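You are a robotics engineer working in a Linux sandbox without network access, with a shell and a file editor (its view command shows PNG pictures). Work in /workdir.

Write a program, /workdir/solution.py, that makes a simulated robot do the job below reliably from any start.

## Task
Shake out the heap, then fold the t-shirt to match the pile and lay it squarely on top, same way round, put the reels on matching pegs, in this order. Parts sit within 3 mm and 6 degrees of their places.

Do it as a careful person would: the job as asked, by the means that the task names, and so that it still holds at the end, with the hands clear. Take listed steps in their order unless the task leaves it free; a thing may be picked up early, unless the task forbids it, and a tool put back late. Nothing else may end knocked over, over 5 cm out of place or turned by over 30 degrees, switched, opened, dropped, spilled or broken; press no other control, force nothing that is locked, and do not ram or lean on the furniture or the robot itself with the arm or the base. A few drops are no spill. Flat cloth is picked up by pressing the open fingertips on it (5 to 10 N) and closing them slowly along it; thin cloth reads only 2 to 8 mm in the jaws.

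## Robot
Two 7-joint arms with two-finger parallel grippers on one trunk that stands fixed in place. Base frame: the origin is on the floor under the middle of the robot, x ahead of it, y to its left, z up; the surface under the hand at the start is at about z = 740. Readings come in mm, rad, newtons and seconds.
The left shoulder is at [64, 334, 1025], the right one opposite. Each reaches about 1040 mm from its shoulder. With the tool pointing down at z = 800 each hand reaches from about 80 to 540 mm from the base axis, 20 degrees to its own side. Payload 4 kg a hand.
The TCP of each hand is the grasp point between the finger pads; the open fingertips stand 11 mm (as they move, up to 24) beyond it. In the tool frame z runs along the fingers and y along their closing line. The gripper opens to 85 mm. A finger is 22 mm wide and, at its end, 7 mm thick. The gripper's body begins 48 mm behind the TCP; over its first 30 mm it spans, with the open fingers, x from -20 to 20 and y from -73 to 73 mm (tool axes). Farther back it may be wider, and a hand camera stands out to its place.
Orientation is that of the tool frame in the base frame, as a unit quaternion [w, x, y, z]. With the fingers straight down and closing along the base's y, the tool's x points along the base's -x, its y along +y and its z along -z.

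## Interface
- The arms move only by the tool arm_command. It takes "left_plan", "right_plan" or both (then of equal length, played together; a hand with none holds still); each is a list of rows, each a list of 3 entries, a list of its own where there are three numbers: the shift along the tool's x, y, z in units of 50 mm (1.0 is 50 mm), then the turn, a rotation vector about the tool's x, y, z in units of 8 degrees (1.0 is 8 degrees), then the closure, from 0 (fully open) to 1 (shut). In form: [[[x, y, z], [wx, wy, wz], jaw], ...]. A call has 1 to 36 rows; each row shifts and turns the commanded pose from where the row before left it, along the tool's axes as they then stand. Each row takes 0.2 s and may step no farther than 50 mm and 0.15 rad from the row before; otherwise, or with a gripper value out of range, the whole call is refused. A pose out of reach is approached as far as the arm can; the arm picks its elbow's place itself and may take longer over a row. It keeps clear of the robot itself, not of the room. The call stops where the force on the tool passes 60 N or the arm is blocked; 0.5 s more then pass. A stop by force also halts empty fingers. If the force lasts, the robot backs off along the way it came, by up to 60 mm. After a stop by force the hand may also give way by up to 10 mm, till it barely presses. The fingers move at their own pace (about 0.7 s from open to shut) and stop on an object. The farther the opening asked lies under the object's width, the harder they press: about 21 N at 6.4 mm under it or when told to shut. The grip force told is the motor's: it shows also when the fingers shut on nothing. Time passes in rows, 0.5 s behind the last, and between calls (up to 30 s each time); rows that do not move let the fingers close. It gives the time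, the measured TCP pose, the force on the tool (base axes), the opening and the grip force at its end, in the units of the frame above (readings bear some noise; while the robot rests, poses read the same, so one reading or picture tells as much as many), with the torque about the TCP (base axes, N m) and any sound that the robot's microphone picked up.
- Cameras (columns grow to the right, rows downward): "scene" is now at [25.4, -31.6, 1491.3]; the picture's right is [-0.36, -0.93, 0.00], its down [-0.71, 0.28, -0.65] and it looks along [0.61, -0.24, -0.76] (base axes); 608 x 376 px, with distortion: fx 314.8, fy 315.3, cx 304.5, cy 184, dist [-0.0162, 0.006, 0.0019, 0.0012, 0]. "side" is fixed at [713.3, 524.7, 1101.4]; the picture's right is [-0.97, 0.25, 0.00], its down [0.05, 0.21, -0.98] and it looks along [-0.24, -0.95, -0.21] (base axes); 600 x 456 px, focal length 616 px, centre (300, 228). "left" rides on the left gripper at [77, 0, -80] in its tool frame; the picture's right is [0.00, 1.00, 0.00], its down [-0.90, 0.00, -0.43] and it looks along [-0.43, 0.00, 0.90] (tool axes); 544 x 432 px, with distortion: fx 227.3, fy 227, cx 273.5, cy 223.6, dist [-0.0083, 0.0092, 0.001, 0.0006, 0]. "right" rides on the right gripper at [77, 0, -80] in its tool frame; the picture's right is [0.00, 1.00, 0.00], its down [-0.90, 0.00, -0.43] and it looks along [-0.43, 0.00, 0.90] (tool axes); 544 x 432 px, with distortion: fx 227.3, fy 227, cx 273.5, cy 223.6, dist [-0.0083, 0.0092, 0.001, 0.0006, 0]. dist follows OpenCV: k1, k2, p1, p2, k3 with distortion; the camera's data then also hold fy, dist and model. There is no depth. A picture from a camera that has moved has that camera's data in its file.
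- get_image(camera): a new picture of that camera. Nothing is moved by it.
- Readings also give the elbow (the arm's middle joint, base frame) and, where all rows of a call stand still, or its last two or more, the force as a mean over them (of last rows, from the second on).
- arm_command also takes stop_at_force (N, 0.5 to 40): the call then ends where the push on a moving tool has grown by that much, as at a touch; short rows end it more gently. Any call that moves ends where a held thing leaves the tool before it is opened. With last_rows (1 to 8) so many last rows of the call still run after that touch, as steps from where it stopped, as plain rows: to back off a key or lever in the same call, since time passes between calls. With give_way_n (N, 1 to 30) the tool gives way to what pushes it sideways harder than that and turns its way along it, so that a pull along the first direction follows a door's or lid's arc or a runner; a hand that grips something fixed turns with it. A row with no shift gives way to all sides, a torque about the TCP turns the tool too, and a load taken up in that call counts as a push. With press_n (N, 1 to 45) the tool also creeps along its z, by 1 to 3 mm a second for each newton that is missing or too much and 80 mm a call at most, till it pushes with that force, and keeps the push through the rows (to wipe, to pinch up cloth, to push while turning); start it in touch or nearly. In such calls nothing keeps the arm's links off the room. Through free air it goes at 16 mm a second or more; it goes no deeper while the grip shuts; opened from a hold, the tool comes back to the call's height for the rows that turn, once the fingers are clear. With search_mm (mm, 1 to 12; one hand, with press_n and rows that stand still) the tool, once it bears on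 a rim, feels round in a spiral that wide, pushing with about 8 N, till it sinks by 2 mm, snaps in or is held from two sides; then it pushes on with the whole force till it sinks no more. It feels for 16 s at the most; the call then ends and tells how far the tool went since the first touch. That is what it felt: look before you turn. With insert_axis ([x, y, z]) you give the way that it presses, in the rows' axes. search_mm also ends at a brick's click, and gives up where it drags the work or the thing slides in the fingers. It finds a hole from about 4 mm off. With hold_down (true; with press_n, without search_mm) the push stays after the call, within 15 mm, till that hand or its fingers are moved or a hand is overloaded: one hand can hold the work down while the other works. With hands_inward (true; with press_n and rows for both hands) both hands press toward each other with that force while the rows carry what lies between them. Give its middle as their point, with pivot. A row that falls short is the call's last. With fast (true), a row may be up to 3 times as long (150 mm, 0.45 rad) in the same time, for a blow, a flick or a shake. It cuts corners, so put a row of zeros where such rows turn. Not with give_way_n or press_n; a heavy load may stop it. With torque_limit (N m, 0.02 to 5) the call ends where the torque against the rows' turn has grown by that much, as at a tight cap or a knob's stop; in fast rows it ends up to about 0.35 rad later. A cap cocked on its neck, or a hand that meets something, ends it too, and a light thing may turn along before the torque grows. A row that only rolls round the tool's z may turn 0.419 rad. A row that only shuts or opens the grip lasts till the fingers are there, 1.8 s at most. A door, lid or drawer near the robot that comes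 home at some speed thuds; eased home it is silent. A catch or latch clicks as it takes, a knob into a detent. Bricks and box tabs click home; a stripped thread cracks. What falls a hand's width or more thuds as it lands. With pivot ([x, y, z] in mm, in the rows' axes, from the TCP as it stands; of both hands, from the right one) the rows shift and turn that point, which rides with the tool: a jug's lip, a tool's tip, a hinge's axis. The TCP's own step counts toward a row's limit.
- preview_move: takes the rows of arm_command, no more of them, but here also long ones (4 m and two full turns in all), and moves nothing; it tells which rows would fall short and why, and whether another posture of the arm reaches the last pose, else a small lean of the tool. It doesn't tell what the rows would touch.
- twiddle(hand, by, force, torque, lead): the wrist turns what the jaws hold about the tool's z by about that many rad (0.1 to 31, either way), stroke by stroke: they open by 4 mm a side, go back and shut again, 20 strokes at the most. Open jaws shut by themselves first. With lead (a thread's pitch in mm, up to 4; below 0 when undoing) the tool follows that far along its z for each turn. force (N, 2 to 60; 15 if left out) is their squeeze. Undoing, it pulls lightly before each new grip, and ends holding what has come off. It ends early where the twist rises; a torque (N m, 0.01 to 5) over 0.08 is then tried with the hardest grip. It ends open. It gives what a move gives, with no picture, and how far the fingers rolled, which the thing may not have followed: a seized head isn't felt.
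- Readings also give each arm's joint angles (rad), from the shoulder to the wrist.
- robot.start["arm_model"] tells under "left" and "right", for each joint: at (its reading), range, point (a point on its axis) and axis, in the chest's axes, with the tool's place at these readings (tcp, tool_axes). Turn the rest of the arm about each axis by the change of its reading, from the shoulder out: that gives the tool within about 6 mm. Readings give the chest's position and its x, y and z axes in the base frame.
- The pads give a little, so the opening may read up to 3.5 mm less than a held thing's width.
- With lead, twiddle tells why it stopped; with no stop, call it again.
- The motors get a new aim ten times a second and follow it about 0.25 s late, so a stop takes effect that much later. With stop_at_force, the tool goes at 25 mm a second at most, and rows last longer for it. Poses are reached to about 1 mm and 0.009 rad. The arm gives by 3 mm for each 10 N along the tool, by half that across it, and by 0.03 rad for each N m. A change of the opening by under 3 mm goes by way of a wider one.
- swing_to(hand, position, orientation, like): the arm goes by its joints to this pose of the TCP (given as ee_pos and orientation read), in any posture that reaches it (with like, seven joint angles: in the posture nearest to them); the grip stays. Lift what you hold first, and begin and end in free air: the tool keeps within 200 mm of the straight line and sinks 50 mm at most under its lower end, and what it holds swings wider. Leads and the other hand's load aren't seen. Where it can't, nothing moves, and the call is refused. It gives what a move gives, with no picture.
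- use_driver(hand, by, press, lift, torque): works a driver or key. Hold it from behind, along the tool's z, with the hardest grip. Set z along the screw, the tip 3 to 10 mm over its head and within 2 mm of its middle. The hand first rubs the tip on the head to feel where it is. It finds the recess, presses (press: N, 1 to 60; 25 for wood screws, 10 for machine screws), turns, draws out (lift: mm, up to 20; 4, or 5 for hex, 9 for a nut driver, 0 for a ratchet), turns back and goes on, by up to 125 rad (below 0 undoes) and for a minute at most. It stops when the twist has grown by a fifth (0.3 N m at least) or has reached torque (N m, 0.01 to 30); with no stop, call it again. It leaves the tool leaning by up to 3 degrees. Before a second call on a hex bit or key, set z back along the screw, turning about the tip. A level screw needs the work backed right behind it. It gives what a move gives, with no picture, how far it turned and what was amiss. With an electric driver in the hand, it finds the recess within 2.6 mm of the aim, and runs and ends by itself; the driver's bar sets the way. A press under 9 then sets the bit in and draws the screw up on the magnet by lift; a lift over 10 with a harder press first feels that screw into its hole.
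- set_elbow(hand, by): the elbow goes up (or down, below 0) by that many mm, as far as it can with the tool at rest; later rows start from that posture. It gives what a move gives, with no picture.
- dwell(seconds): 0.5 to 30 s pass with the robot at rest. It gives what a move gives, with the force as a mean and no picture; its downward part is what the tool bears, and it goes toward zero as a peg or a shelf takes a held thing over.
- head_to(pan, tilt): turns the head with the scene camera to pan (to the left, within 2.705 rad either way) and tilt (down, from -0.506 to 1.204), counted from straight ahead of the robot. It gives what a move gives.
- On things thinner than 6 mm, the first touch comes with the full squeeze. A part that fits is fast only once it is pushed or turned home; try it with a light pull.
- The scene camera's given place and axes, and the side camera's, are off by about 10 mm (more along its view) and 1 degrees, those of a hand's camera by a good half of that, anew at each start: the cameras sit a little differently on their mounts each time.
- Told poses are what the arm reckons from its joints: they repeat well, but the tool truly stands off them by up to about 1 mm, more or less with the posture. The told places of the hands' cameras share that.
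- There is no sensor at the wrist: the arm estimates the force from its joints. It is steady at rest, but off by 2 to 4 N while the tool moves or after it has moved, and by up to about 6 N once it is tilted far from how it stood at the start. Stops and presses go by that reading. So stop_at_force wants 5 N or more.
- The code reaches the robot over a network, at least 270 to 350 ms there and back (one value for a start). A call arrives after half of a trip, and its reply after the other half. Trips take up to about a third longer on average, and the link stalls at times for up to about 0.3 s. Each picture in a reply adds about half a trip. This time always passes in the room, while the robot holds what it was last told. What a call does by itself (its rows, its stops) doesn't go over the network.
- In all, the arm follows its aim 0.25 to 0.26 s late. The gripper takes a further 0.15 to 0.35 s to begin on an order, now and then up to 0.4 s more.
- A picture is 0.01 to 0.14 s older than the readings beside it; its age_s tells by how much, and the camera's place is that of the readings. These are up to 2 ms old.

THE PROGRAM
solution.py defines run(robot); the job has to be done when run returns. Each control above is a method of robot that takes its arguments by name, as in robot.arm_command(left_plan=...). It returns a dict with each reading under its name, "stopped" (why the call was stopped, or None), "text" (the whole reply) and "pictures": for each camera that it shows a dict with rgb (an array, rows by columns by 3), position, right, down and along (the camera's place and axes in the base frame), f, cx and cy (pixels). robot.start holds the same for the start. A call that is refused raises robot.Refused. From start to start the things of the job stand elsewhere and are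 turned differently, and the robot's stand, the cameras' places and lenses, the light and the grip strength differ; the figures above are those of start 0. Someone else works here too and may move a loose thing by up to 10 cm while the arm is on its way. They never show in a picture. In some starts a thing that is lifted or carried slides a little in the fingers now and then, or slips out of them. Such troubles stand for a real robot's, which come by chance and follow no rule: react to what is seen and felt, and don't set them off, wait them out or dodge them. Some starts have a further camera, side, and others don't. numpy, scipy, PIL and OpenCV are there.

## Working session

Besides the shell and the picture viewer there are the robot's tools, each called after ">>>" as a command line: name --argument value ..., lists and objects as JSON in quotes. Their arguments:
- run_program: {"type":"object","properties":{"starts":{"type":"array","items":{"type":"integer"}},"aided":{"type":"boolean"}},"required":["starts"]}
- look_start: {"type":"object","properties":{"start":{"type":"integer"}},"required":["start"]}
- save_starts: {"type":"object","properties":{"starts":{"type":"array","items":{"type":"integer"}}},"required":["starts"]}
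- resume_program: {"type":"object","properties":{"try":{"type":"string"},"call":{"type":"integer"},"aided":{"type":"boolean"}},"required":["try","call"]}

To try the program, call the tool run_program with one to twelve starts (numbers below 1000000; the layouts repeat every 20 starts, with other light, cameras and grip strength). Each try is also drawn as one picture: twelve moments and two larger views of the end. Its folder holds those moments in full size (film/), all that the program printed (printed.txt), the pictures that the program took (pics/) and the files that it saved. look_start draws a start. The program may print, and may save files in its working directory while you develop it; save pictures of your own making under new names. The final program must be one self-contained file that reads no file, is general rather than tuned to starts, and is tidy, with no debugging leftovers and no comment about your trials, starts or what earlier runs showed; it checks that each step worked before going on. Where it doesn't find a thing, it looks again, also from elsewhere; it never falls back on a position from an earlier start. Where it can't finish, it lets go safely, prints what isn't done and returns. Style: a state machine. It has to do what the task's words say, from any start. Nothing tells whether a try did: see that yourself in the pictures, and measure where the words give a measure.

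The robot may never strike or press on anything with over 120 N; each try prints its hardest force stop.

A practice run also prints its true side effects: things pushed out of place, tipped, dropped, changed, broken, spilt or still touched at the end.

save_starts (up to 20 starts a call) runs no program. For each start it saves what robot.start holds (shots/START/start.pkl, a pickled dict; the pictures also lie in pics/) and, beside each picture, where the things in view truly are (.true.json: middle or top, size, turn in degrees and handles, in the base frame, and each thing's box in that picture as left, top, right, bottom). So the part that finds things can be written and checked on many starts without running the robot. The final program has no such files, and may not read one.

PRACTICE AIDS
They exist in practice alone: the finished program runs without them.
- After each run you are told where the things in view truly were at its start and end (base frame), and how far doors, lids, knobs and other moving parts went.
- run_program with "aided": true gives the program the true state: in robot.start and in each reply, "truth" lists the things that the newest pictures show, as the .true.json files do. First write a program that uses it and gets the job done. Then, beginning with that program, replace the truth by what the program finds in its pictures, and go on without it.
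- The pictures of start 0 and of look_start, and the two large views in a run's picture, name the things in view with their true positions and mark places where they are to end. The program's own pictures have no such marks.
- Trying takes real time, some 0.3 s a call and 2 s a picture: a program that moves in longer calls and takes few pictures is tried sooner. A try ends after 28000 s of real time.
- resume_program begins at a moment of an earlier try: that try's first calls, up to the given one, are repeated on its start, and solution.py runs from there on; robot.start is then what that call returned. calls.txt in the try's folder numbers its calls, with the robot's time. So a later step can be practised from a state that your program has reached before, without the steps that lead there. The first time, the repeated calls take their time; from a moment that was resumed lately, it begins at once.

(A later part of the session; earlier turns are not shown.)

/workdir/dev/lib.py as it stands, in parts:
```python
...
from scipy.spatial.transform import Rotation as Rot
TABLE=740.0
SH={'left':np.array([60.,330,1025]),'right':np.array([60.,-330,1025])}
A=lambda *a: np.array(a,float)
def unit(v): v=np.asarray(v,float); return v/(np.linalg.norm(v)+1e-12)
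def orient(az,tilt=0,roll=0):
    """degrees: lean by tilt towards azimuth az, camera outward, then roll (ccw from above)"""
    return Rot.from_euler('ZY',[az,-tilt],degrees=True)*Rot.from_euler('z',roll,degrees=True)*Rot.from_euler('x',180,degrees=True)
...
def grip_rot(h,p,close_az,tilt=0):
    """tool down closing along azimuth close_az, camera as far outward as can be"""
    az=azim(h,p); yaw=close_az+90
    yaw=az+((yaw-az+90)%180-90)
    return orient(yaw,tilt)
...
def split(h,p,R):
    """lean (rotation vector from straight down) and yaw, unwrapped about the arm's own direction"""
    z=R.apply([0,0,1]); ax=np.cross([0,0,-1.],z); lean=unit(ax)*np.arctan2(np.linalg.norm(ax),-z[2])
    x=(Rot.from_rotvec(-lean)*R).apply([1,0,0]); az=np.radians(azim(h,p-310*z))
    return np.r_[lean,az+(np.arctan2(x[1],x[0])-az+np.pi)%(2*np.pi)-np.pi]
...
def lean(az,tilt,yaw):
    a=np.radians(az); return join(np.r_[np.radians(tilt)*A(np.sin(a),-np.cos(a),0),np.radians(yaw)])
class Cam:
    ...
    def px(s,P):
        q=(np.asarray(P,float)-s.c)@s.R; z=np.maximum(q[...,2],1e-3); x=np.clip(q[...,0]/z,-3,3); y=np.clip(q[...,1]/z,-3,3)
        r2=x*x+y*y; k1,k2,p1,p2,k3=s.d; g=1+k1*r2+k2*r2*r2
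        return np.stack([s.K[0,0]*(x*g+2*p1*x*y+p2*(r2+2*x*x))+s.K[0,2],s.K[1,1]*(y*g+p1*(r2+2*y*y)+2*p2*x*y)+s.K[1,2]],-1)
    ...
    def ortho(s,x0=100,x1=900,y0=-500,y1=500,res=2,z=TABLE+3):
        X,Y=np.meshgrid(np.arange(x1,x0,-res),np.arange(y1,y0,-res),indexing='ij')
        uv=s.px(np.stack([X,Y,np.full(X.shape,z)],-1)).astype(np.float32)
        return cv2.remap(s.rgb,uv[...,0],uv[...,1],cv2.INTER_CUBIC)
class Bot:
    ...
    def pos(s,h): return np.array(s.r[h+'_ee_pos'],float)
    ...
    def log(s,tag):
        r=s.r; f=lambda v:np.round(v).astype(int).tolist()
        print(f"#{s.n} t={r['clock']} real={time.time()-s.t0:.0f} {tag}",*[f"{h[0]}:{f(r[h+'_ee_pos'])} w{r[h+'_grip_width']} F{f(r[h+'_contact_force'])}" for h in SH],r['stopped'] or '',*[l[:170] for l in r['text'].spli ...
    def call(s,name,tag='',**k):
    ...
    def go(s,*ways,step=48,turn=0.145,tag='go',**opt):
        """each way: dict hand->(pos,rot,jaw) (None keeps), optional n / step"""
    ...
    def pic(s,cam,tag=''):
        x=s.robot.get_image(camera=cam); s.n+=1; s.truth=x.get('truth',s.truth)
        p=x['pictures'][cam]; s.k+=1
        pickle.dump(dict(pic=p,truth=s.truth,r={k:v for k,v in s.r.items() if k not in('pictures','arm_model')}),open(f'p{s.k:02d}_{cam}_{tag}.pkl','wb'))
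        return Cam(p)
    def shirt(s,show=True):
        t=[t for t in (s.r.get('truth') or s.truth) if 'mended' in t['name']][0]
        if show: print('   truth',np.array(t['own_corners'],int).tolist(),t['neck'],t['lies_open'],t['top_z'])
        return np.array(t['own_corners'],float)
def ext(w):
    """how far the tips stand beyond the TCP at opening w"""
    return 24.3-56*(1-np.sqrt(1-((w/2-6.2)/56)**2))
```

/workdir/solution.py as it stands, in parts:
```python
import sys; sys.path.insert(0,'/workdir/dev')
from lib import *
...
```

>>> run_program --starts '[0,1,2,3]' --aided true

```text
start 0: the program ran to its end; ended at 62 s after 27 calls; force stops 0; side effects: mended tee is still touched; picture: runs/005_start0/film.png
truly, at the start (base frame, mm): mended teal t-shirt middle [557.0, -112.0, 773.0], its own corners (two of the hem, then the upper outer ends) [[459.0, -138.0, 742.0], [550.0, -150.0, 742.0], [630.0, -179.0, 743.0], [516.0, -44.0, 744.0]], the middle of its top edge [659.0, -78.0, 749.0], 22% lying open; blue darning wool reel middle [502.0, -425.0, 758.0], turned -102.0 degrees; green darning wool reel middle [568.0, -550.0, 758.0], turned -92.0 degrees; orange darning wool reel middle [568.0, -418.0, 758.0], turned -93.0 degrees; purple darning wool reel middle [633.0, -549.0, 758.0], turned -72.0 degrees; red darning wool reel middle [646.0, -410.0, 758.0], turned -92.0 degrees; yellow darning wool reel middle [625.0, -487.0, 758.0], turned -106.0 degrees
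truly, at the end (base frame, mm): mended teal t-shirt middle [503.0, -112.0, 1096.0], its own corners (two of the hem, then the upper outer ends) [[522.0, -103.0, 963.0], [490.0, -238.0, 1121.0], [517.0, -277.0, 1036.0], [495.0, 130.0, 1131.0]], the middle of its top edge [533.0, -53.0, 1023.0], 26% lying open; blue darning wool reel middle [502.0, -425.0, 758.0], turned -102.0 degrees; green darning wool reel middle [568.0, -550.0, 758.0], turned -92.0 degrees; orange darning wool reel middle [568.0, -418.0, 758.0], turned -93.0 degrees; purple darning wool reel middle [633.0, -549.0, 758.0], turned -72.0 degrees; red darning wool reel middle [646.0, -410.0, 758.0], turned -92.0 degrees; yellow darning wool reel middle [625.0, -487.0, 758.0], turned -106.0 degrees; folded teal t-shirt middle [426.0, 275.0, 770.0], turned -67.0 degrees; folded teal t-shirt middle [428.0, 285.0, 750.0], turned -70.0 degrees
50, 2, 1120] w8.4 F[-1, -2, -1] 
#4 t=12.4 real=103 head_to l:[400, 330, 1000] w85.2 F[0, 0, 1] r:[450, 1, 1119] w8.4 F[-1, -1, -1] 
   truth [[486, -52, 918], [484, 7, 1018], [548, 51, 1036], [480, 3, 899]] [487.0, 80.0, 1004.0] 0.14 1156.0
#6 t=16.6 real=153 lay l:[400, 330, 1000] w85.2 F[0, 0, 0] r:[450, -230, 800] w8.4 F[-1, 1, 0] 
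   truth [[476, -111, 744], [446, -169, 753], [532, -154, 741], [445, -49, 743]] [485.0, -112.0, 770.0] 0.24 830.0
#8 t=19.4 real=190 over l:[445, -61, 772] w50.4 F[0, 0, 1] r:[450, -230, 800] w8.4 F[-1, 0, -1] 
#9 t=21.0 real=210 touch l:[446, -62, 765] w50.4 F[-1, 0, 2] r:[450, -230, 800] w8.4 F[-1, 0, -1] stopped in row 1 (left hand): the force on the tool changed by as much as was asked; the commanded pose now lies on the row's line, as far along as the tool got
#10 t=29.6 real=328 pinch l:[446, -63, 768] w6.0 F[-1, -2, 6] r:[450, -230, 800] w8.4 F[0, 1, -2] 
#12 t=34.0 real=371 go l:[445, -63, 768] w5.6 F[-1, -1, 8] r:[350, -450, 950] w60.0 F[0, 0, 1] 
#13 t=37.6 real=406 lift l:[454, -151, 1345] w3.6 F[-3, 5, -1] r:[350, -450, 950] w60.0 F[0, 0, 0] 
   truth [[548, -140, 1057], [431, -165, 903], [498, -134, 940], [472, -171, 1340]] [530.0, -182.0, 1150.0] 0.13 1357.0
#16 t=45.2 real=468 lay l:[449, 199, 888] w3.6 F[-2, 0, 0] r:[350, -450, 950] w60.0 F[0, 0, 0] 
   truth [[500, 53, 742], [398, -119, 742], [485, -135, 746], [465, 194, 866]] [491.0, 73.0, 755.0] 0.32 880.0
#19 t=49.6 real=506 over l:[449, 199, 888] w3.6 F[-1, 0, 1] r:[400, -108, 773] w50.4 F[-1, 0, 0] 
#20 t=51.0 real=519 touch l:[449, 199, 888] w3.6 F[-1, 0, 2] r:[401, -108, 768] w50.4 F[-1, -1, 4] stopped in row 1 (right hand): the force on the tool changed by as much as was asked; the commanded pose now lies on the row's line, as far along as the tool got
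#21 t=55.1 real=560 pinch l:[449, 199, 888] w3.6 F[-2, 0, 0] r:[402, -105, 771] w12.0 F[1, 2, 7] 
#23 t=59.1 real=599 up l:[480, 124, 1151] w4.0 F[-1, -5, 0] r:[479, -246, 1147] w11.6 F[-1, 6, -1] 
   truth [[534, -112, 962], [491, -245, 1120], [517, -285, 1037], [496, 121, 1129]] [537.0, -62.0, 1023.0] 0.27 1158.0
#25 t=61.3 real=621 stretch l:[478, 133, 1152] w4.0 F[-1, -6, 0] r:[478, -239, 1147] w11.6 F[-1, 6, -2] stopped in row 1 (left hand): the force on the tool changed by as much as was asked; the commanded pose now lies on the row's line, as far along as the tool got
   truth [[518, -103, 962], [490, -238, 1121], [516, -277, 1037], [495, 130, 1131]] [536.0, -53.0, 1024.0] 0.26 1158.0
15:50:38

start 1: the program crashed; ended at 46 s after 16 calls; force stops 0; side effects: mended tee is still touched; picture: runs/005_start1/film.png
truly, at the start (base frame, mm): mended teal t-shirt middle [563.0, -127.0, 773.0], its own corners (two of the hem, then the upper outer ends) [[661.0, -102.0, 742.0], [570.0, -90.0, 742.0], [490.0, -60.0, 743.0], [604.0, -196.0, 744.0]], the middle of its top edge [461.0, -161.0, 749.0], 22% lying open; blue darning wool reel middle [424.0, -401.0, 758.0], turned -63.0 degrees; green darning wool reel middle [495.0, -527.0, 758.0], turned -101.0 degrees; orange darning wool reel middle [495.0, -420.0, 758.0], turned -69.0 degrees; purple darning wool reel middle [686.0, -569.0, 758.0], turned -106.0 degrees; red darning wool reel middle [559.0, -434.0, 758.0], turned -112.0 degrees; yellow darning wool reel middle [638.0, -421.0, 758.0], turned -108.0 degrees; folded teal t-shirt middle [437.0, 274.0, 770.0], turned -86.0 degrees; folded teal t-shirt middle [443.0, 280.0, 750.0], turned -89.0 degrees
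truly, at the end (base frame, mm): mended teal t-shirt middle [454.0, -58.0, 786.0], its own corners (two of the hem, then the upper outer ends) [[448.0, -12.0, 743.0], [433.0, -232.0, 742.0], [445.0, -208.0, 741.0], [463.0, 75.0, 897.0]], the middle of its top edge [461.0, -12.0, 742.0], 31% lying open; blue darning wool reel middle [424.0, -401.0, 758.0], turned -63.0 degrees; green darning wool reel middle [495.0, -527.0, 758.0], turned -101.0 degrees; orange darning wool reel middle [495.0, -420.0, 758.0], turned -69.0 degrees; purple darning wool reel middle [686.0, -569.0, 758.0], turned -106.0 degrees; red darning wool reel middle [559.0, -434.0, 758.0], turned -112.0 degrees; yellow darning wool reel middle [638.0, -421.0, 758.0], turned -108.0 degrees; folded teal t-shirt middle [437.0, 274.0, 770.0], turned -86.0 degrees; folded teal t-shirt middle [443.0, 280.0, 750.0], turned -89.0 degrees
15:40:09
#1 t=4.7 real=6 go l:[400, 328, 999] w85.2 F[-1, -2, 1] r:[564, -130, 900] w85.2 F[-1, -1, 0] 
#2 t=10.1 real=64 go l:[400, 329, 999] w85.2 F[0, -3, 0] r:[562, -125, 800] w7.9 F[0, -1, 0] 
#3 t=12.2 real=93 lift l:[400, 329, 999] w85.2 F[0, -2, 0] r:[450, -1, 1121] w7.6 F[1, 1, 0] 
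#4 t=13.9 real=108 head_to l:[400, 329, 999] w85.2 F[0, -2, 0] r:[451, -1, 1120] w7.6 F[2, 0, 1] 
   truth [[474, 99, 967], [488, 48, 1053], [424, 14, 953], [547, 2, 938]] [530.0, 19.0, 958.0] 0.13 1148.0
#6 t=18.3 real=160 lay l:[400, 329, 999] w85.2 F[0, -2, 1] r:[451, -229, 799] w7.6 F[0, 1, 0] 
   truth [[438, -61, 745], [469, -164, 760], [377, -130, 755], [543, -83, 743]] [495.0, -105.0, 742.0] 0.26 820.0
#8 t=21.1 real=197 over l:[537, -94, 775] w50.4 F[-1, -3, 1] r:[451, -229, 799] w7.6 F[2, 0, 0] 
#9 t=22.8 real=220 touch l:[536, -93, 764] w50.4 F[0, -2, 3] r:[451, -229, 799] w7.6 F[1, -1, 0] stopped in row 1 (left hand): the force on the tool changed by as much as was asked; the commanded pose now lies on the row's line, as far along as the tool got
#10 t=26.2 real=267 pinch l:[537, -95, 767] w5.5 F[-1, -2, 8] r:[451, -229, 799] w7.6 F[1, 0, -1] 
#12 t=30.9 real=332 go l:[537, -95, 767] w5.5 F[0, -2, 5] r:[350, -450, 950] w59.2 F[0, -1, -1] 
#13 t=35.9 real=378 lift l:[452, -149, 1346] w5.5 F[-1, -3, -1] r:[350, -450, 950] w59.2 F[1, 0, -1] 
   truth [[504, -124, 1124], [443, -216, 975], [452, -194, 977], [465, -164, 1343]] [500.0, -137.0, 1168.0] 0.11 1372.0
#16 t=46.0 real=456 lay l:[450, 84, 909] w5.5 F[0, -3, 0] r:[350, -450, 950] w59.2 F[0, -1, -1]  left hand out of reach, approached as far as the arm can: row 12 (row 12: joint 4 at its end (1 is at the shoulder); short by 12.0 mm and 0.017 rad)
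reach

start 2: the program crashed; ended at 48 s after 16 calls; force stops 0; side effects: mended tee is still touched; picture: runs/005_start2/film.png
truly, at the start (base frame, mm): mended teal t-shirt middle [563.0, -127.0, 773.0], its own corners (two of the hem, then the upper outer ends) [[661.0, -102.0, 742.0], [570.0, -90.0, 742.0], [490.0, -60.0, 743.0], [604.0, -196.0, 744.0]], the middle of its top edge [461.0, -161.0, 749.0], 22% lying open; blue darning wool reel middle [505.0, -396.0, 758.0], turned -80.0 degrees; green darning wool reel middle [512.0, -489.0, 758.0], turned -51.0 degrees; orange darning wool reel middle [569.0, -403.0, 758.0], turned -104.0 degrees; purple darning wool reel middle [656.0, -566.0, 758.0], turned -67.0 degrees; red darning wool reel middle [633.0, -426.0, 758.0], turned -87.0 degrees; yellow darning wool reel middle [724.0, -553.0, 758.0], turned -88.0 degrees
truly, at the end (base frame, mm): mended teal t-shirt middle [458.0, -54.0, 785.0], its own corners (two of the hem, then the upper outer ends) [[459.0, 4.0, 741.0], [432.0, -220.0, 742.0], [469.0, -202.0, 741.0], [462.0, 86.0, 899.0]], the middle of its top edge [460.0, -15.0, 758.0], 32% lying open; blue darning wool reel middle [505.0, -396.0, 758.0], turned -80.0 degrees; green darning wool reel middle [512.0, -489.0, 758.0], turned -51.0 degrees; orange darning wool reel middle [569.0, -403.0, 758.0], turned -104.0 degrees; purple darning wool reel middle [656.0, -566.0, 758.0], turned -67.0 degrees; red darning wool reel middle [633.0, -426.0, 758.0], turned -87.0 degrees; yellow darning wool reel middle [724.0, -553.0, 758.0], turned -88.0 degrees; folded teal t-shirt middle [545.0, 290.0, 770.0], turned -93.0 degrees; folded teal t-shirt middle [551.0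, 295.0, 750.0], turned -96.0 degrees
15:40:10
#1 t=4.2 real=5 go l:[400, 330, 1000] w85.2 F[-1, 1, -2] r:[563, -127, 899] w85.2 F[0, -2, -1] 
#2 t=8.8 real=53 go l:[400, 330, 1000] w85.2 F[1, -1, -1] r:[563, -127, 801] w8.1 F[1, -1, 0] 
#3 t=10.9 real=83 lift l:[400, 330, 1000] w85.2 F[1, 0, -1] r:[450, 0, 1120] w8.1 F[-1, -2, -2] 
#4 t=12.4 real=97 head_to l:[400, 330, 1000] w85.2 F[1, 0, -1] r:[451, 0, 1120] w8.1 F[0, -2, -1] 
   truth [[485, 97, 970], [482, 49, 1053], [426, 15, 950], [539, -12, 935]] [521.0, 6.0, 957.0] 0.13 1149.0
#6 t=16.9 real=148 lay l:[400, 330, 1000] w85.2 F[1, 0, -1] r:[449, -231, 800] w8.1 F[0, 0, -2] 
   truth [[445, -71, 746], [461, -166, 761], [369, -138, 758], [546, -92, 743]] [501.0, -111.0, 742.0] 0.27 821.0
#8 t=19.9 real=188 over l:[539, -101, 771] w50.5 F[0, 0, -3] r:[449, -230, 800] w8.1 F[1, -2, 0] 
#9 t=21.4 real=211 touch l:[540, -101, 765] w50.5 F[0, 1, 2] r:[449, -230, 800] w8.1 F[0, 0, -1] stopped in row 1 (left hand): the force on the tool changed by as much as was asked; the commanded pose now lies on the row's line, as far along as the tool got
#10 t=29.1 real=318 pinch l:[539, -104, 767] w8.1 F[0, -2, 7] r:[449, -230, 800] w8.1 F[1, 0, -1] 
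#12 t=33.3 real=368 go l:[540, -104, 767] w8.1 F[0, -1, 6] r:[350, -450, 950] w59.5 F[-1, 0, 0] 
#13 t=38.3 real=412 lift l:[453, -152, 1345] w7.8 F[1, -2, -1] r:[350, -450, 950] w59.5 F[0, -1, -1] 
   truth [[492, -117, 1118], [437, -212, 969], [465, -193, 973], [466, -166, 1344]] [498.0, -148.0, 1165.0] 0.12 1366.0
#16 t=47.8 real=482 lay l:[448, 94, 910] w7.8 F[0, -2, 0] r:[350, -450, 950] w59.5 F[-1, 0, -2]  left hand out of reach, approached as far as the arm can: row 13 (row 13: joint 4 at its end (1 is at the shoulder); short by 47.0 mm and 0.087 rad)
reach

start 3: the program crashed; ended at 42 s after 16 calls; force stops 0; side effects: mended tee is still touched; picture: runs/005_start3/film.png
truly, at the start (base frame, mm): mended teal t-shirt middle [557.0, -112.0, 773.0], its own corners (two of the hem, then the upper outer ends) [[459.0, -138.0, 742.0], [550.0, -150.0, 742.0], [630.0, -179.0, 743.0], [516.0, -44.0, 744.0]], the middle of its top edge [659.0, -78.0, 749.0], 22% lying open; blue darning wool reel middle [469.0, -415.0, 758.0], turned -122.0 degrees; green darning wool reel middle [522.0, -476.0, 758.0], turned -91.0 degrees; orange darning wool reel middle [540.0, -415.0, 758.0], turned -123.0 degrees; purple darning wool reel middle [663.0, -536.0, 758.0], turned -98.0 degrees; red darning wool reel middle [620.0, -413.0, 758.0], turned -96.0 degrees; yellow darning wool reel middle [736.0, -554.0, 758.0], turned -70.0 degrees; folded teal t-shirt middle [496.0, 260.0, 770.0], turned -97.0 degrees; folded teal t-shirt middle [501.0, 265.0, 750.0], turned -100.0 degrees
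truly, at the end (base frame, mm): mended teal t-shirt middle [484.0, -17.0, 776.0], its own corners (two of the hem, then the upper outer ends) [[452.0, -15.0, 741.0], [439.0, -221.0, 742.0], [528.0, -120.0, 741.0], [466.0, 151.0, 899.0]], the middle of its top edge [489.0, 91.0, 742.0], 44% lying open; blue darning wool reel middle [469.0, -415.0, 758.0], turned -122.0 degrees; green darning wool reel middle [522.0, -476.0, 758.0], turned -91.0 degrees; orange darning wool reel middle [540.0, -415.0, 758.0], turned -123.0 degrees; purple darning wool reel middle [663.0, -536.0, 758.0], turned -98.0 degrees; red darning wool reel middle [620.0, -413.0, 758.0], turned -96.0 degrees; yellow darning wool reel middle [736.0, -554.0, 758.0], turned -70.0 degrees; folded teal t-shirt middle [496.0, 260.0, 770.0], turned -97.0 degrees; folded teal t-shirt middle [501.0, 265.0, 750.0], turned -100.0 degrees
15:40:10
#1 t=4.1 real=5 go l:[401, 330, 1000] w85.3 F[-2, 0, -1] r:[556, -111, 900] w85.3 F[1, 0, 0] 
#2 t=8.9 real=56 go l:[401, 330, 1000] w85.3 F[-1, 0, -2] r:[558, -113, 800] w8.2 F[2, 0, -1] 
#3 t=11.0 real=86 lift l:[401, 330, 1000] w85.3 F[-1, 1, 0] r:[450, 1, 1120] w7.5 F[-2, 1, 0] 
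#4 t=12.6 real=101 head_to l:[401, 330, 1000] w85.3 F[-1, 1, 0] r:[450, 1, 1119] w7.5 F[-3, 1, 1] 
   truth [[453, -45, 933], [486, 8, 1024], [542, 50, 1029], [476, 8, 901]] [485.0, 80.0, 1000.0] 0.13 1156.0
#6 t=16.8 real=152 lay l:[400, 330, 1000] w85.3 F[0, -1, 2] r:[449, -229, 800] w7.5 F[0, 1, -1] 
   truth [[447, -156, 743], [451, -174, 762], [540, -142, 741], [449, -52, 747]] [469.0, -114.0, 760.0] 0.22 831.0
#8 t=19.3 real=186 over l:[448, -65, 775] w50.3 F[-1, -1, -1] r:[450, -229, 800] w7.5 F[1, 1, 0] 
#9 t=20.9 real=209 touch l:[449, -64, 766] w50.3 F[0, 0, 3] r:[450, -229, 800] w7.5 F[0, 1, 0] stopped in row 1 (left hand): the force on the tool changed by as much as was asked; the commanded pose now lies on the row's line, as far along as the tool got
#10 t=25.5 real=274 pinch l:[450, -66, 768] w3.1 F[0, -1, 6] r:[450, -229, 800] w7.5 F[1, 2, -1] 
#12 t=29.6 real=324 go l:[450, -66, 768] w3.1 F[1, 0, 6] r:[350, -449, 950] w59.5 F[0, 0, -2] 
#13 t=33.5 real=358 lift l:[451, -152, 1346] w3.1 F[4, 1, -4] r:[350, -449, 950] w59.5 F[1, 2, 0] 
   truth [[495, -99, 1062], [447, -218, 919], [521, -162, 968], [461, -163, 1345]] [476.0, -109.0, 1189.0] 0.15 1361.0
#16 t=42.2 real=428 lay l:[455, 156, 909] w3.1 F[2, 0, -1] r:[350, -450, 950] w59.5 F[2, 2, 1]  left hand out of reach, approached as far as the arm can: row 13 (row 13: joint 4, 7 at its end (1 is at the shoulder); short by 12.0 mm and 0.017 rad)
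reach
```

```bash
cd /workdir; cat > dev/show.py <<'E'
import sys,glob; sys.path.insert(0,'/workdir/dev')
from lib import *
# show.py out mode cols files... ; mode raw | ortho | crop
out,mode,cols=sys.argv[1],sys.argv[2],int(sys.argv[3])
ims=[]
for f in sys.argv[4:]:
    d=pickle.load(open(f,'rb')); c=Cam(d['pic'])
    t=[t for t in (d['truth'] or []) if 'mended' in t['name']]
    pts=np.array(t[0]['own_corners']+[t[0]['neck']]) if t else np.zeros((0,3))
    if mode.startswith('ortho'):
        x0,x1,y0,y1,res=map(float,mode.split(':')[1:]) if ':' in mode else (170,800,-420,280,1.5)
        im=c.ortho(x0,x1,y0,y1,res)[:,:,::-1].copy(); uv=np.c_[(y1-pts[:,1])/res,(x1-pts[:,0])/res]
        for x in range(0,1000,100): cv2.line(im,(0,int((x1-x)/res)),(6,int((x1-x)/res)),(0,0,255)); cv2.putText(im,str(x),(7,int((x1-x)/res)+4),0,0.35,(0,0,255))
        for y in range(-700,700,100): cv2.line(im,(int((y1-y)/res),im.shape[0]-6),(int((y1-y)/res),im.shape[0]),(0,0,255)); cv2.putText(im,str(y),(int((y1-y)/res)-10,im.shape[0]-8),0,0.35,(0,0,255))
    elif mode=='crop':
        u=c.px(np.array(t[0]['centre'])); r=c.K[0,0]*300/np.linalg.norm(t[0]['centre']-c.c); s=420/(2*r)
        im=cv2.warpAffine(c.rgb[:,:,::-1].copy(),np.array([[s,0,210-s*u[0]],[0,s,210-s*u[1]]]),(420,420),flags=cv2.INTER_CUBIC); uv=(c.px(pts)-u)*s+210
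    else:
        im=np.zeros((432,608,3),np.uint8); x=c.rgb[:432,:608,::-1]; im[:x.shape[0],:x.shape[1]]=x; uv=c.px(pts)
    for p,n in zip(uv,'HhSsN'): cv2.circle(im,tuple(map(int,p)),2,(0,0,255),-1); cv2.putText(im,n,(int(p[0])+3,int(p[1])),0,0.4,(0,255,255))
    cv2.putText(im,f.replace('runs/','').replace('.pkl',''),(3,12),0,0.4,(255,255,255)); ims.append(im)
while len(ims)%cols: ims.append(np.zeros_like(ims[0]))
cv2.imwrite(out,np.vstack([np.hstack(ims[i:i+cols]) for i in range(0,len(ims),cols)]))
E
ls runs/005_start0; python3 dev/show.py v/a.png crop 4 runs/005_start0/p*_s*.pkl runs/005_start3/p*hang2.pkl
```

```text
calls.txt
film
film.png
p01_scene_hang1.pkl
p02_scene_lay1.pkl
p03_left_pinch1.pkl
p04_scene_hang2.pkl
p05_side_hang2.pkl
p06_scene_lay2.pkl
p07_side_lay2.pkl
p08_right_pinch2.pkl
p09_scene_diag.pkl
p10_scene_diag2.pkl
p11_side_diag2.pkl
pics
printed.txt
solution.py
```

View /workdir/v/a.png

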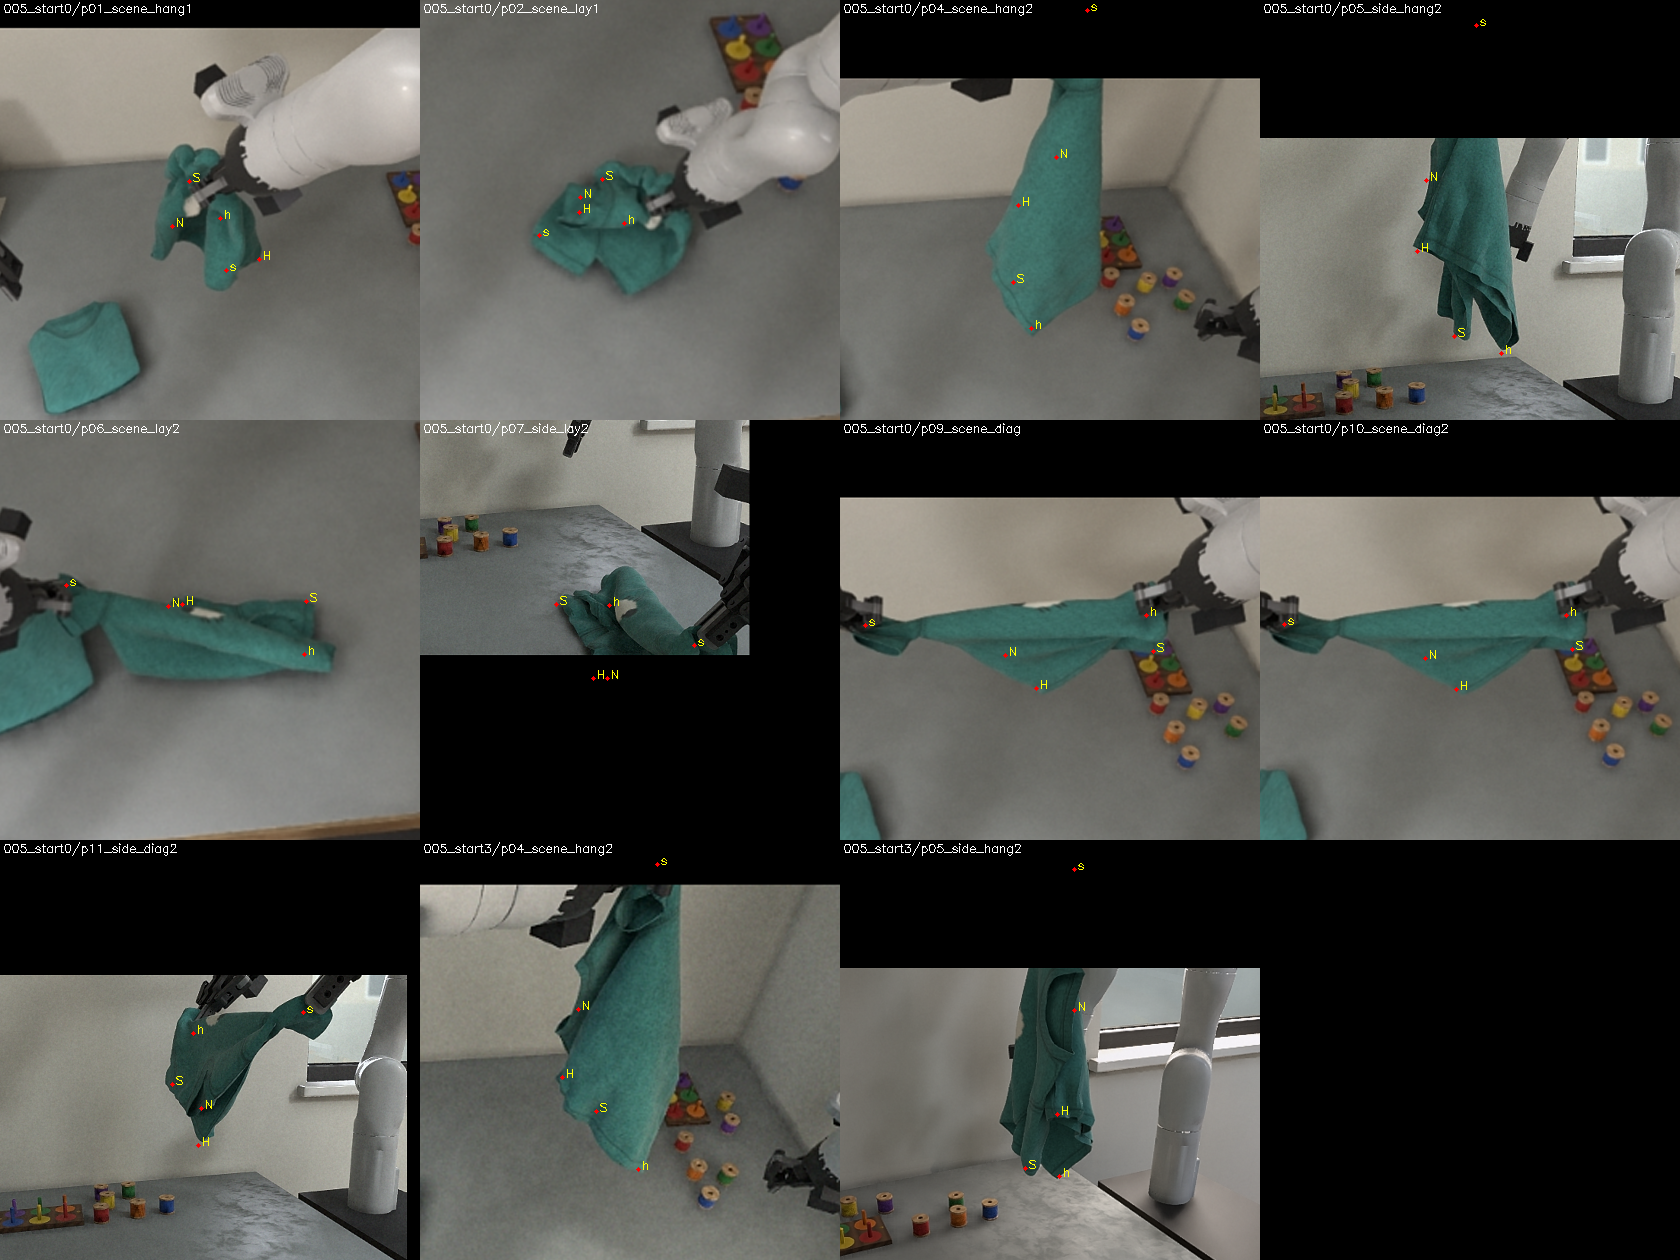

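```bash
cd /workdir; python3 - <<'E'
s=open('dev/lib.py').read()
s=s.replace("TABLE=740.0","TABLE=740.0\ndef log(*a,**k):\n    with open('log.txt','a') as f: print(*a,file=f)")
s=s.replace('''print(f"#{s.n}''','''log(f"#{s.n}''').replace("if show: print(","if show: log(").replace("r['stopped'] or ''","(r['stopped'] or '')[:60]")
s+='''
L,R='left','right'
def pinch(b,h,p,close_az,w=45,tilt=0,force=6,pre=()):
    rot=grip_rot(h,p,close_az,tilt); j=1-w/85
    b.go(*pre,{h:(A(p[0],p[1],TABLE+80),rot,j)},{h:(A(p[0],p[1],TABLE+ext(w)+14),),'n':1},step=110,turn=0.35,fast=True,tag='over')
    q=A(p[0],p[1],TABLE+ext(w)-5)
    b.go({h:(q,),'n':4},{h:(q+A(0,0,24.3-ext(w)),None,1.0),'n':4,'ramp':1},{h:(q+A(0,0,25-ext(w)),),'n':2},stop_at_force=force,last_rows=6,tag='pinch')
    b.jaw[h]=1.0
'''
open('dev/lib.py','w').write(s)
E
cat > solution.py <<'E'
import sys; sys.path.insert(0,'/workdir/dev')
from lib import *
def run(robot):
    b=Bot(robot); b.strict=False
    b.go({L:(A(480,133,960),orient(-10,15)),R:(A(480,-230,960),orient(10,15))},{L:(A(300,110,775),orient(-10,0)),R:(A(300,-253,778),orient(10,0))},tag='lay')
    C=b.shirt(); b.pic('scene','diagl')
    b.go({L:(A(300,110,790),None,0.4),'n':3},{L:(A(300,110,850),)},tag='rel')
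    C=b.shirt()
    d=unit(C.mean(0)[:2]-C[0,:2]); p=C[0,:2]+12*d
    pinch(b,L,p,np.degrees(np.arctan2(d[1],d[0])))
    C=b.shirt()
    b.go({L:(b.pos(L)+A(0,0,150),),R:(b.pos(R)+A(0,30,150),)},{L:(A(480,-10,1170),lean(-30,40,0)),R:(A(480,-210,1170),lean(30,40,0))},tag='up')
    C=b.shirt(); b.pic('scene','hem')
    b.go({L:(b.pos(L)+A(0,90,0),)},stop_at_force=5,tag='stretch')
    C=b.shirt(); b.pic('scene','hem2')
    l,r=b.pos(L)-A(0,15,0),b.pos(R)
    w=[]
    for dz in (60,-60,60,-60,0): w.append({L:(l+A(0,0,dz),),R:(r+A(0,0,dz),),'n':1})
    b.go(*w,step=140,fast=True,tag='shake')
    C=b.shirt(); b.pic('scene','hem3')
    def at(x,z): return {L:(A(x,l[1],z),),R:(A(x,r[1],z),)}
    b.go(at(600,1120),{L:(A(420,l[1],850),lean(0,10,0)),R:(A(420,r[1],850),lean(0,10,0))},at(230,780),tag='lay')
    C=b.shirt(); b.pic('scene','flat0')
    b.go({L:(b.pos(L)+A(0,0,3),None,0.5),R:(b.pos(R)+A(0,0,3),None,0.5),'n':3},{L:(b.pos(L)+A(0,0,80),),R:(b.pos(R)+A(0,0,80),)},{L:(A(420,150,1080),orient(-40,20),0),R:(A(300,-450,1000),orient(0),0)},step=100,fast=True,turn=0.3)
    C=b.shirt(); b.pic('scene','flat'); b.pic('left','flat'); b.pic('side','flat')
E
```

```text
(no output)
```

>>> resume_program --try "runs/005_start0" --call 25 --aided true

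```text
start 0: the program ran to its end; ended at 100 s after 17 calls; force stops 0; side effects: none; picture: runs/006_start0/film.png
truly, at the start (base frame, mm): mended teal t-shirt middle [557.0, -112.0, 773.0], its own corners (two of the hem, then the upper outer ends) [[459.0, -138.0, 742.0], [550.0, -150.0, 742.0], [630.0, -179.0, 743.0], [516.0, -44.0, 744.0]], the middle of its top edge [659.0, -78.0, 749.0], 22% lying open; blue darning wool reel middle [502.0, -425.0, 758.0], turned -102.0 degrees; green darning wool reel middle [568.0, -550.0, 758.0], turned -92.0 degrees; orange darning wool reel middle [568.0, -418.0, 758.0], turned -93.0 degrees; purple darning wool reel middle [633.0, -549.0, 758.0], turned -72.0 degrees; red darning wool reel middle [646.0, -410.0, 758.0], turned -92.0 degrees; yellow darning wool reel middle [625.0, -487.0, 758.0], turned -106.0 degrees
truly, at the end (base frame, mm): mended teal t-shirt middle [337.0, -110.0, 754.0], its own corners (two of the hem, then the upper outer ends) [[284.0, -1.0, 760.0], [331.0, -217.0, 742.0], [415.0, -120.0, 745.0], [507.0, -15.0, 743.0]], the middle of its top edge [271.0, 1.0, 742.0], 37% lying open; blue darning wool reel middle [502.0, -425.0, 758.0], turned -102.0 degrees; green darning wool reel middle [568.0, -550.0, 758.0], turned -92.0 degrees; orange darning wool reel middle [568.0, -418.0, 758.0], turned -93.0 degrees; purple darning wool reel middle [633.0, -549.0, 758.0], turned -72.0 degrees; red darning wool reel middle [646.0, -410.0, 758.0], turned -92.0 degrees; yellow darning wool reel middle [625.0, -487.0, 758.0], turned -106.0 degrees; folded teal t-shirt middle [426.0, 275.0, 770.0], turned -67.0 degrees; folded teal t-shirt middle [428.0, 285.0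, 750.0], turned -70.0 degrees
```

```bash
cd /workdir; cat runs/006_start0/log.txt; python3 dev/show.py v/a.png crop 4 runs/006_start0/p*.pkl
```

```text
#1 t=64.5 real=31 lay l:[299, 113, 775] w4.0 F[1, -9, 2] r:[303, -256, 779] w11.6 F[1, 10, 1] 
   truth [[451, -115, 742], [296, -258, 750], [425, -292, 744], [299, 113, 747]] [413.0, -71.0, 747.0] 0.45 781.0
#3 t=66.8 real=57 rel l:[300, 113, 849] w51.6 F[-1, -1, 0] r:[301, -260, 778] w11.2 F[1, 2, 0] 
   truth [[452, -131, 742], [294, -263, 749], [417, -316, 741], [251, 61, 747]] [416.0, -96.0, 751.0] 0.46 780.0
#4 t=69.3 real=81 over l:[439, -135, 775] w45.6 F[-1, -1, 0] r:[301, -260, 778] w11.2 F[0, 1, 0] 
#5 t=78.7 real=165 pinch l:[440, -135, 769] w4.0 F[-2, -1, 2] r:[301, -259, 778] w11.2 F[0, 1, 0] 
   truth [[440, -129, 743], [294, -263, 749], [421, -314, 741], [251, 61, 747]] [426.0, -89.0, 748.0] 0.46 780.0
#6 t=83.5 real=210 up l:[480, -9, 1169] w4.0 F[-3, 1, 0] r:[479, -210, 1170] w11.2 F[-1, 0, -2] 
   truth [[489, -17, 1146], [489, -202, 1142], [546, -141, 1074], [466, -28, 868]] [472.0, -10.0, 1107.0] 0.15 1178.0
#8 t=86.3 real=237 stretch l:[480, 17, 1169] w4.4 F[-3, -2, 1] r:[478, -206, 1170] w11.2 F[-2, 3, -2] stopped in row 1 (left hand): the force on the tool changed 
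   truth [[489, 9, 1146], [488, -197, 1142], [538, -113, 1082], [459, -25, 872]] [472.0, 13.0, 1107.0] 0.15 1176.0
#10 t=89.3 real=264 shake l:[480, 3, 1170] w4.0 F[-2, 0, 0] r:[479, -207, 1170] w10.8 F[-1, 0, -2] 
   truth [[490, -5, 1147], [489, -199, 1142], [533, -127, 1071], [465, -28, 869]] [474.0, 0.0, 1107.0] 0.15 1177.0
#12 t=93.5 real=306 lay l:[269, 2, 793] w4.8 F[-1, -4, 1] r:[305, -204, 807] w10.8 F[0, 3, -1]  right hand out of reach, approached as far as the arm can: row 14 (row 14: joint 4 at its end (1 is at the shoulder); short by 40.0 mm and 0.0 rad)
   truth [[268, 3, 766], [303, -205, 775], [409, -117, 751], [508, -17, 743]] [273.0, 7.0, 744.0] 0.33 810.0
#14 t=98.2 real=333 go l:[422, 149, 1080] w85.2 F[-3, 0, 2] r:[301, -449, 1002] w85.2 F[-1, 0, 0] 
   truth [[284, -1, 760], [331, -217, 742], [415, -120, 745], [507, -15, 743]] [271.0, 1.0, 742.0] 0.37 787.0
```

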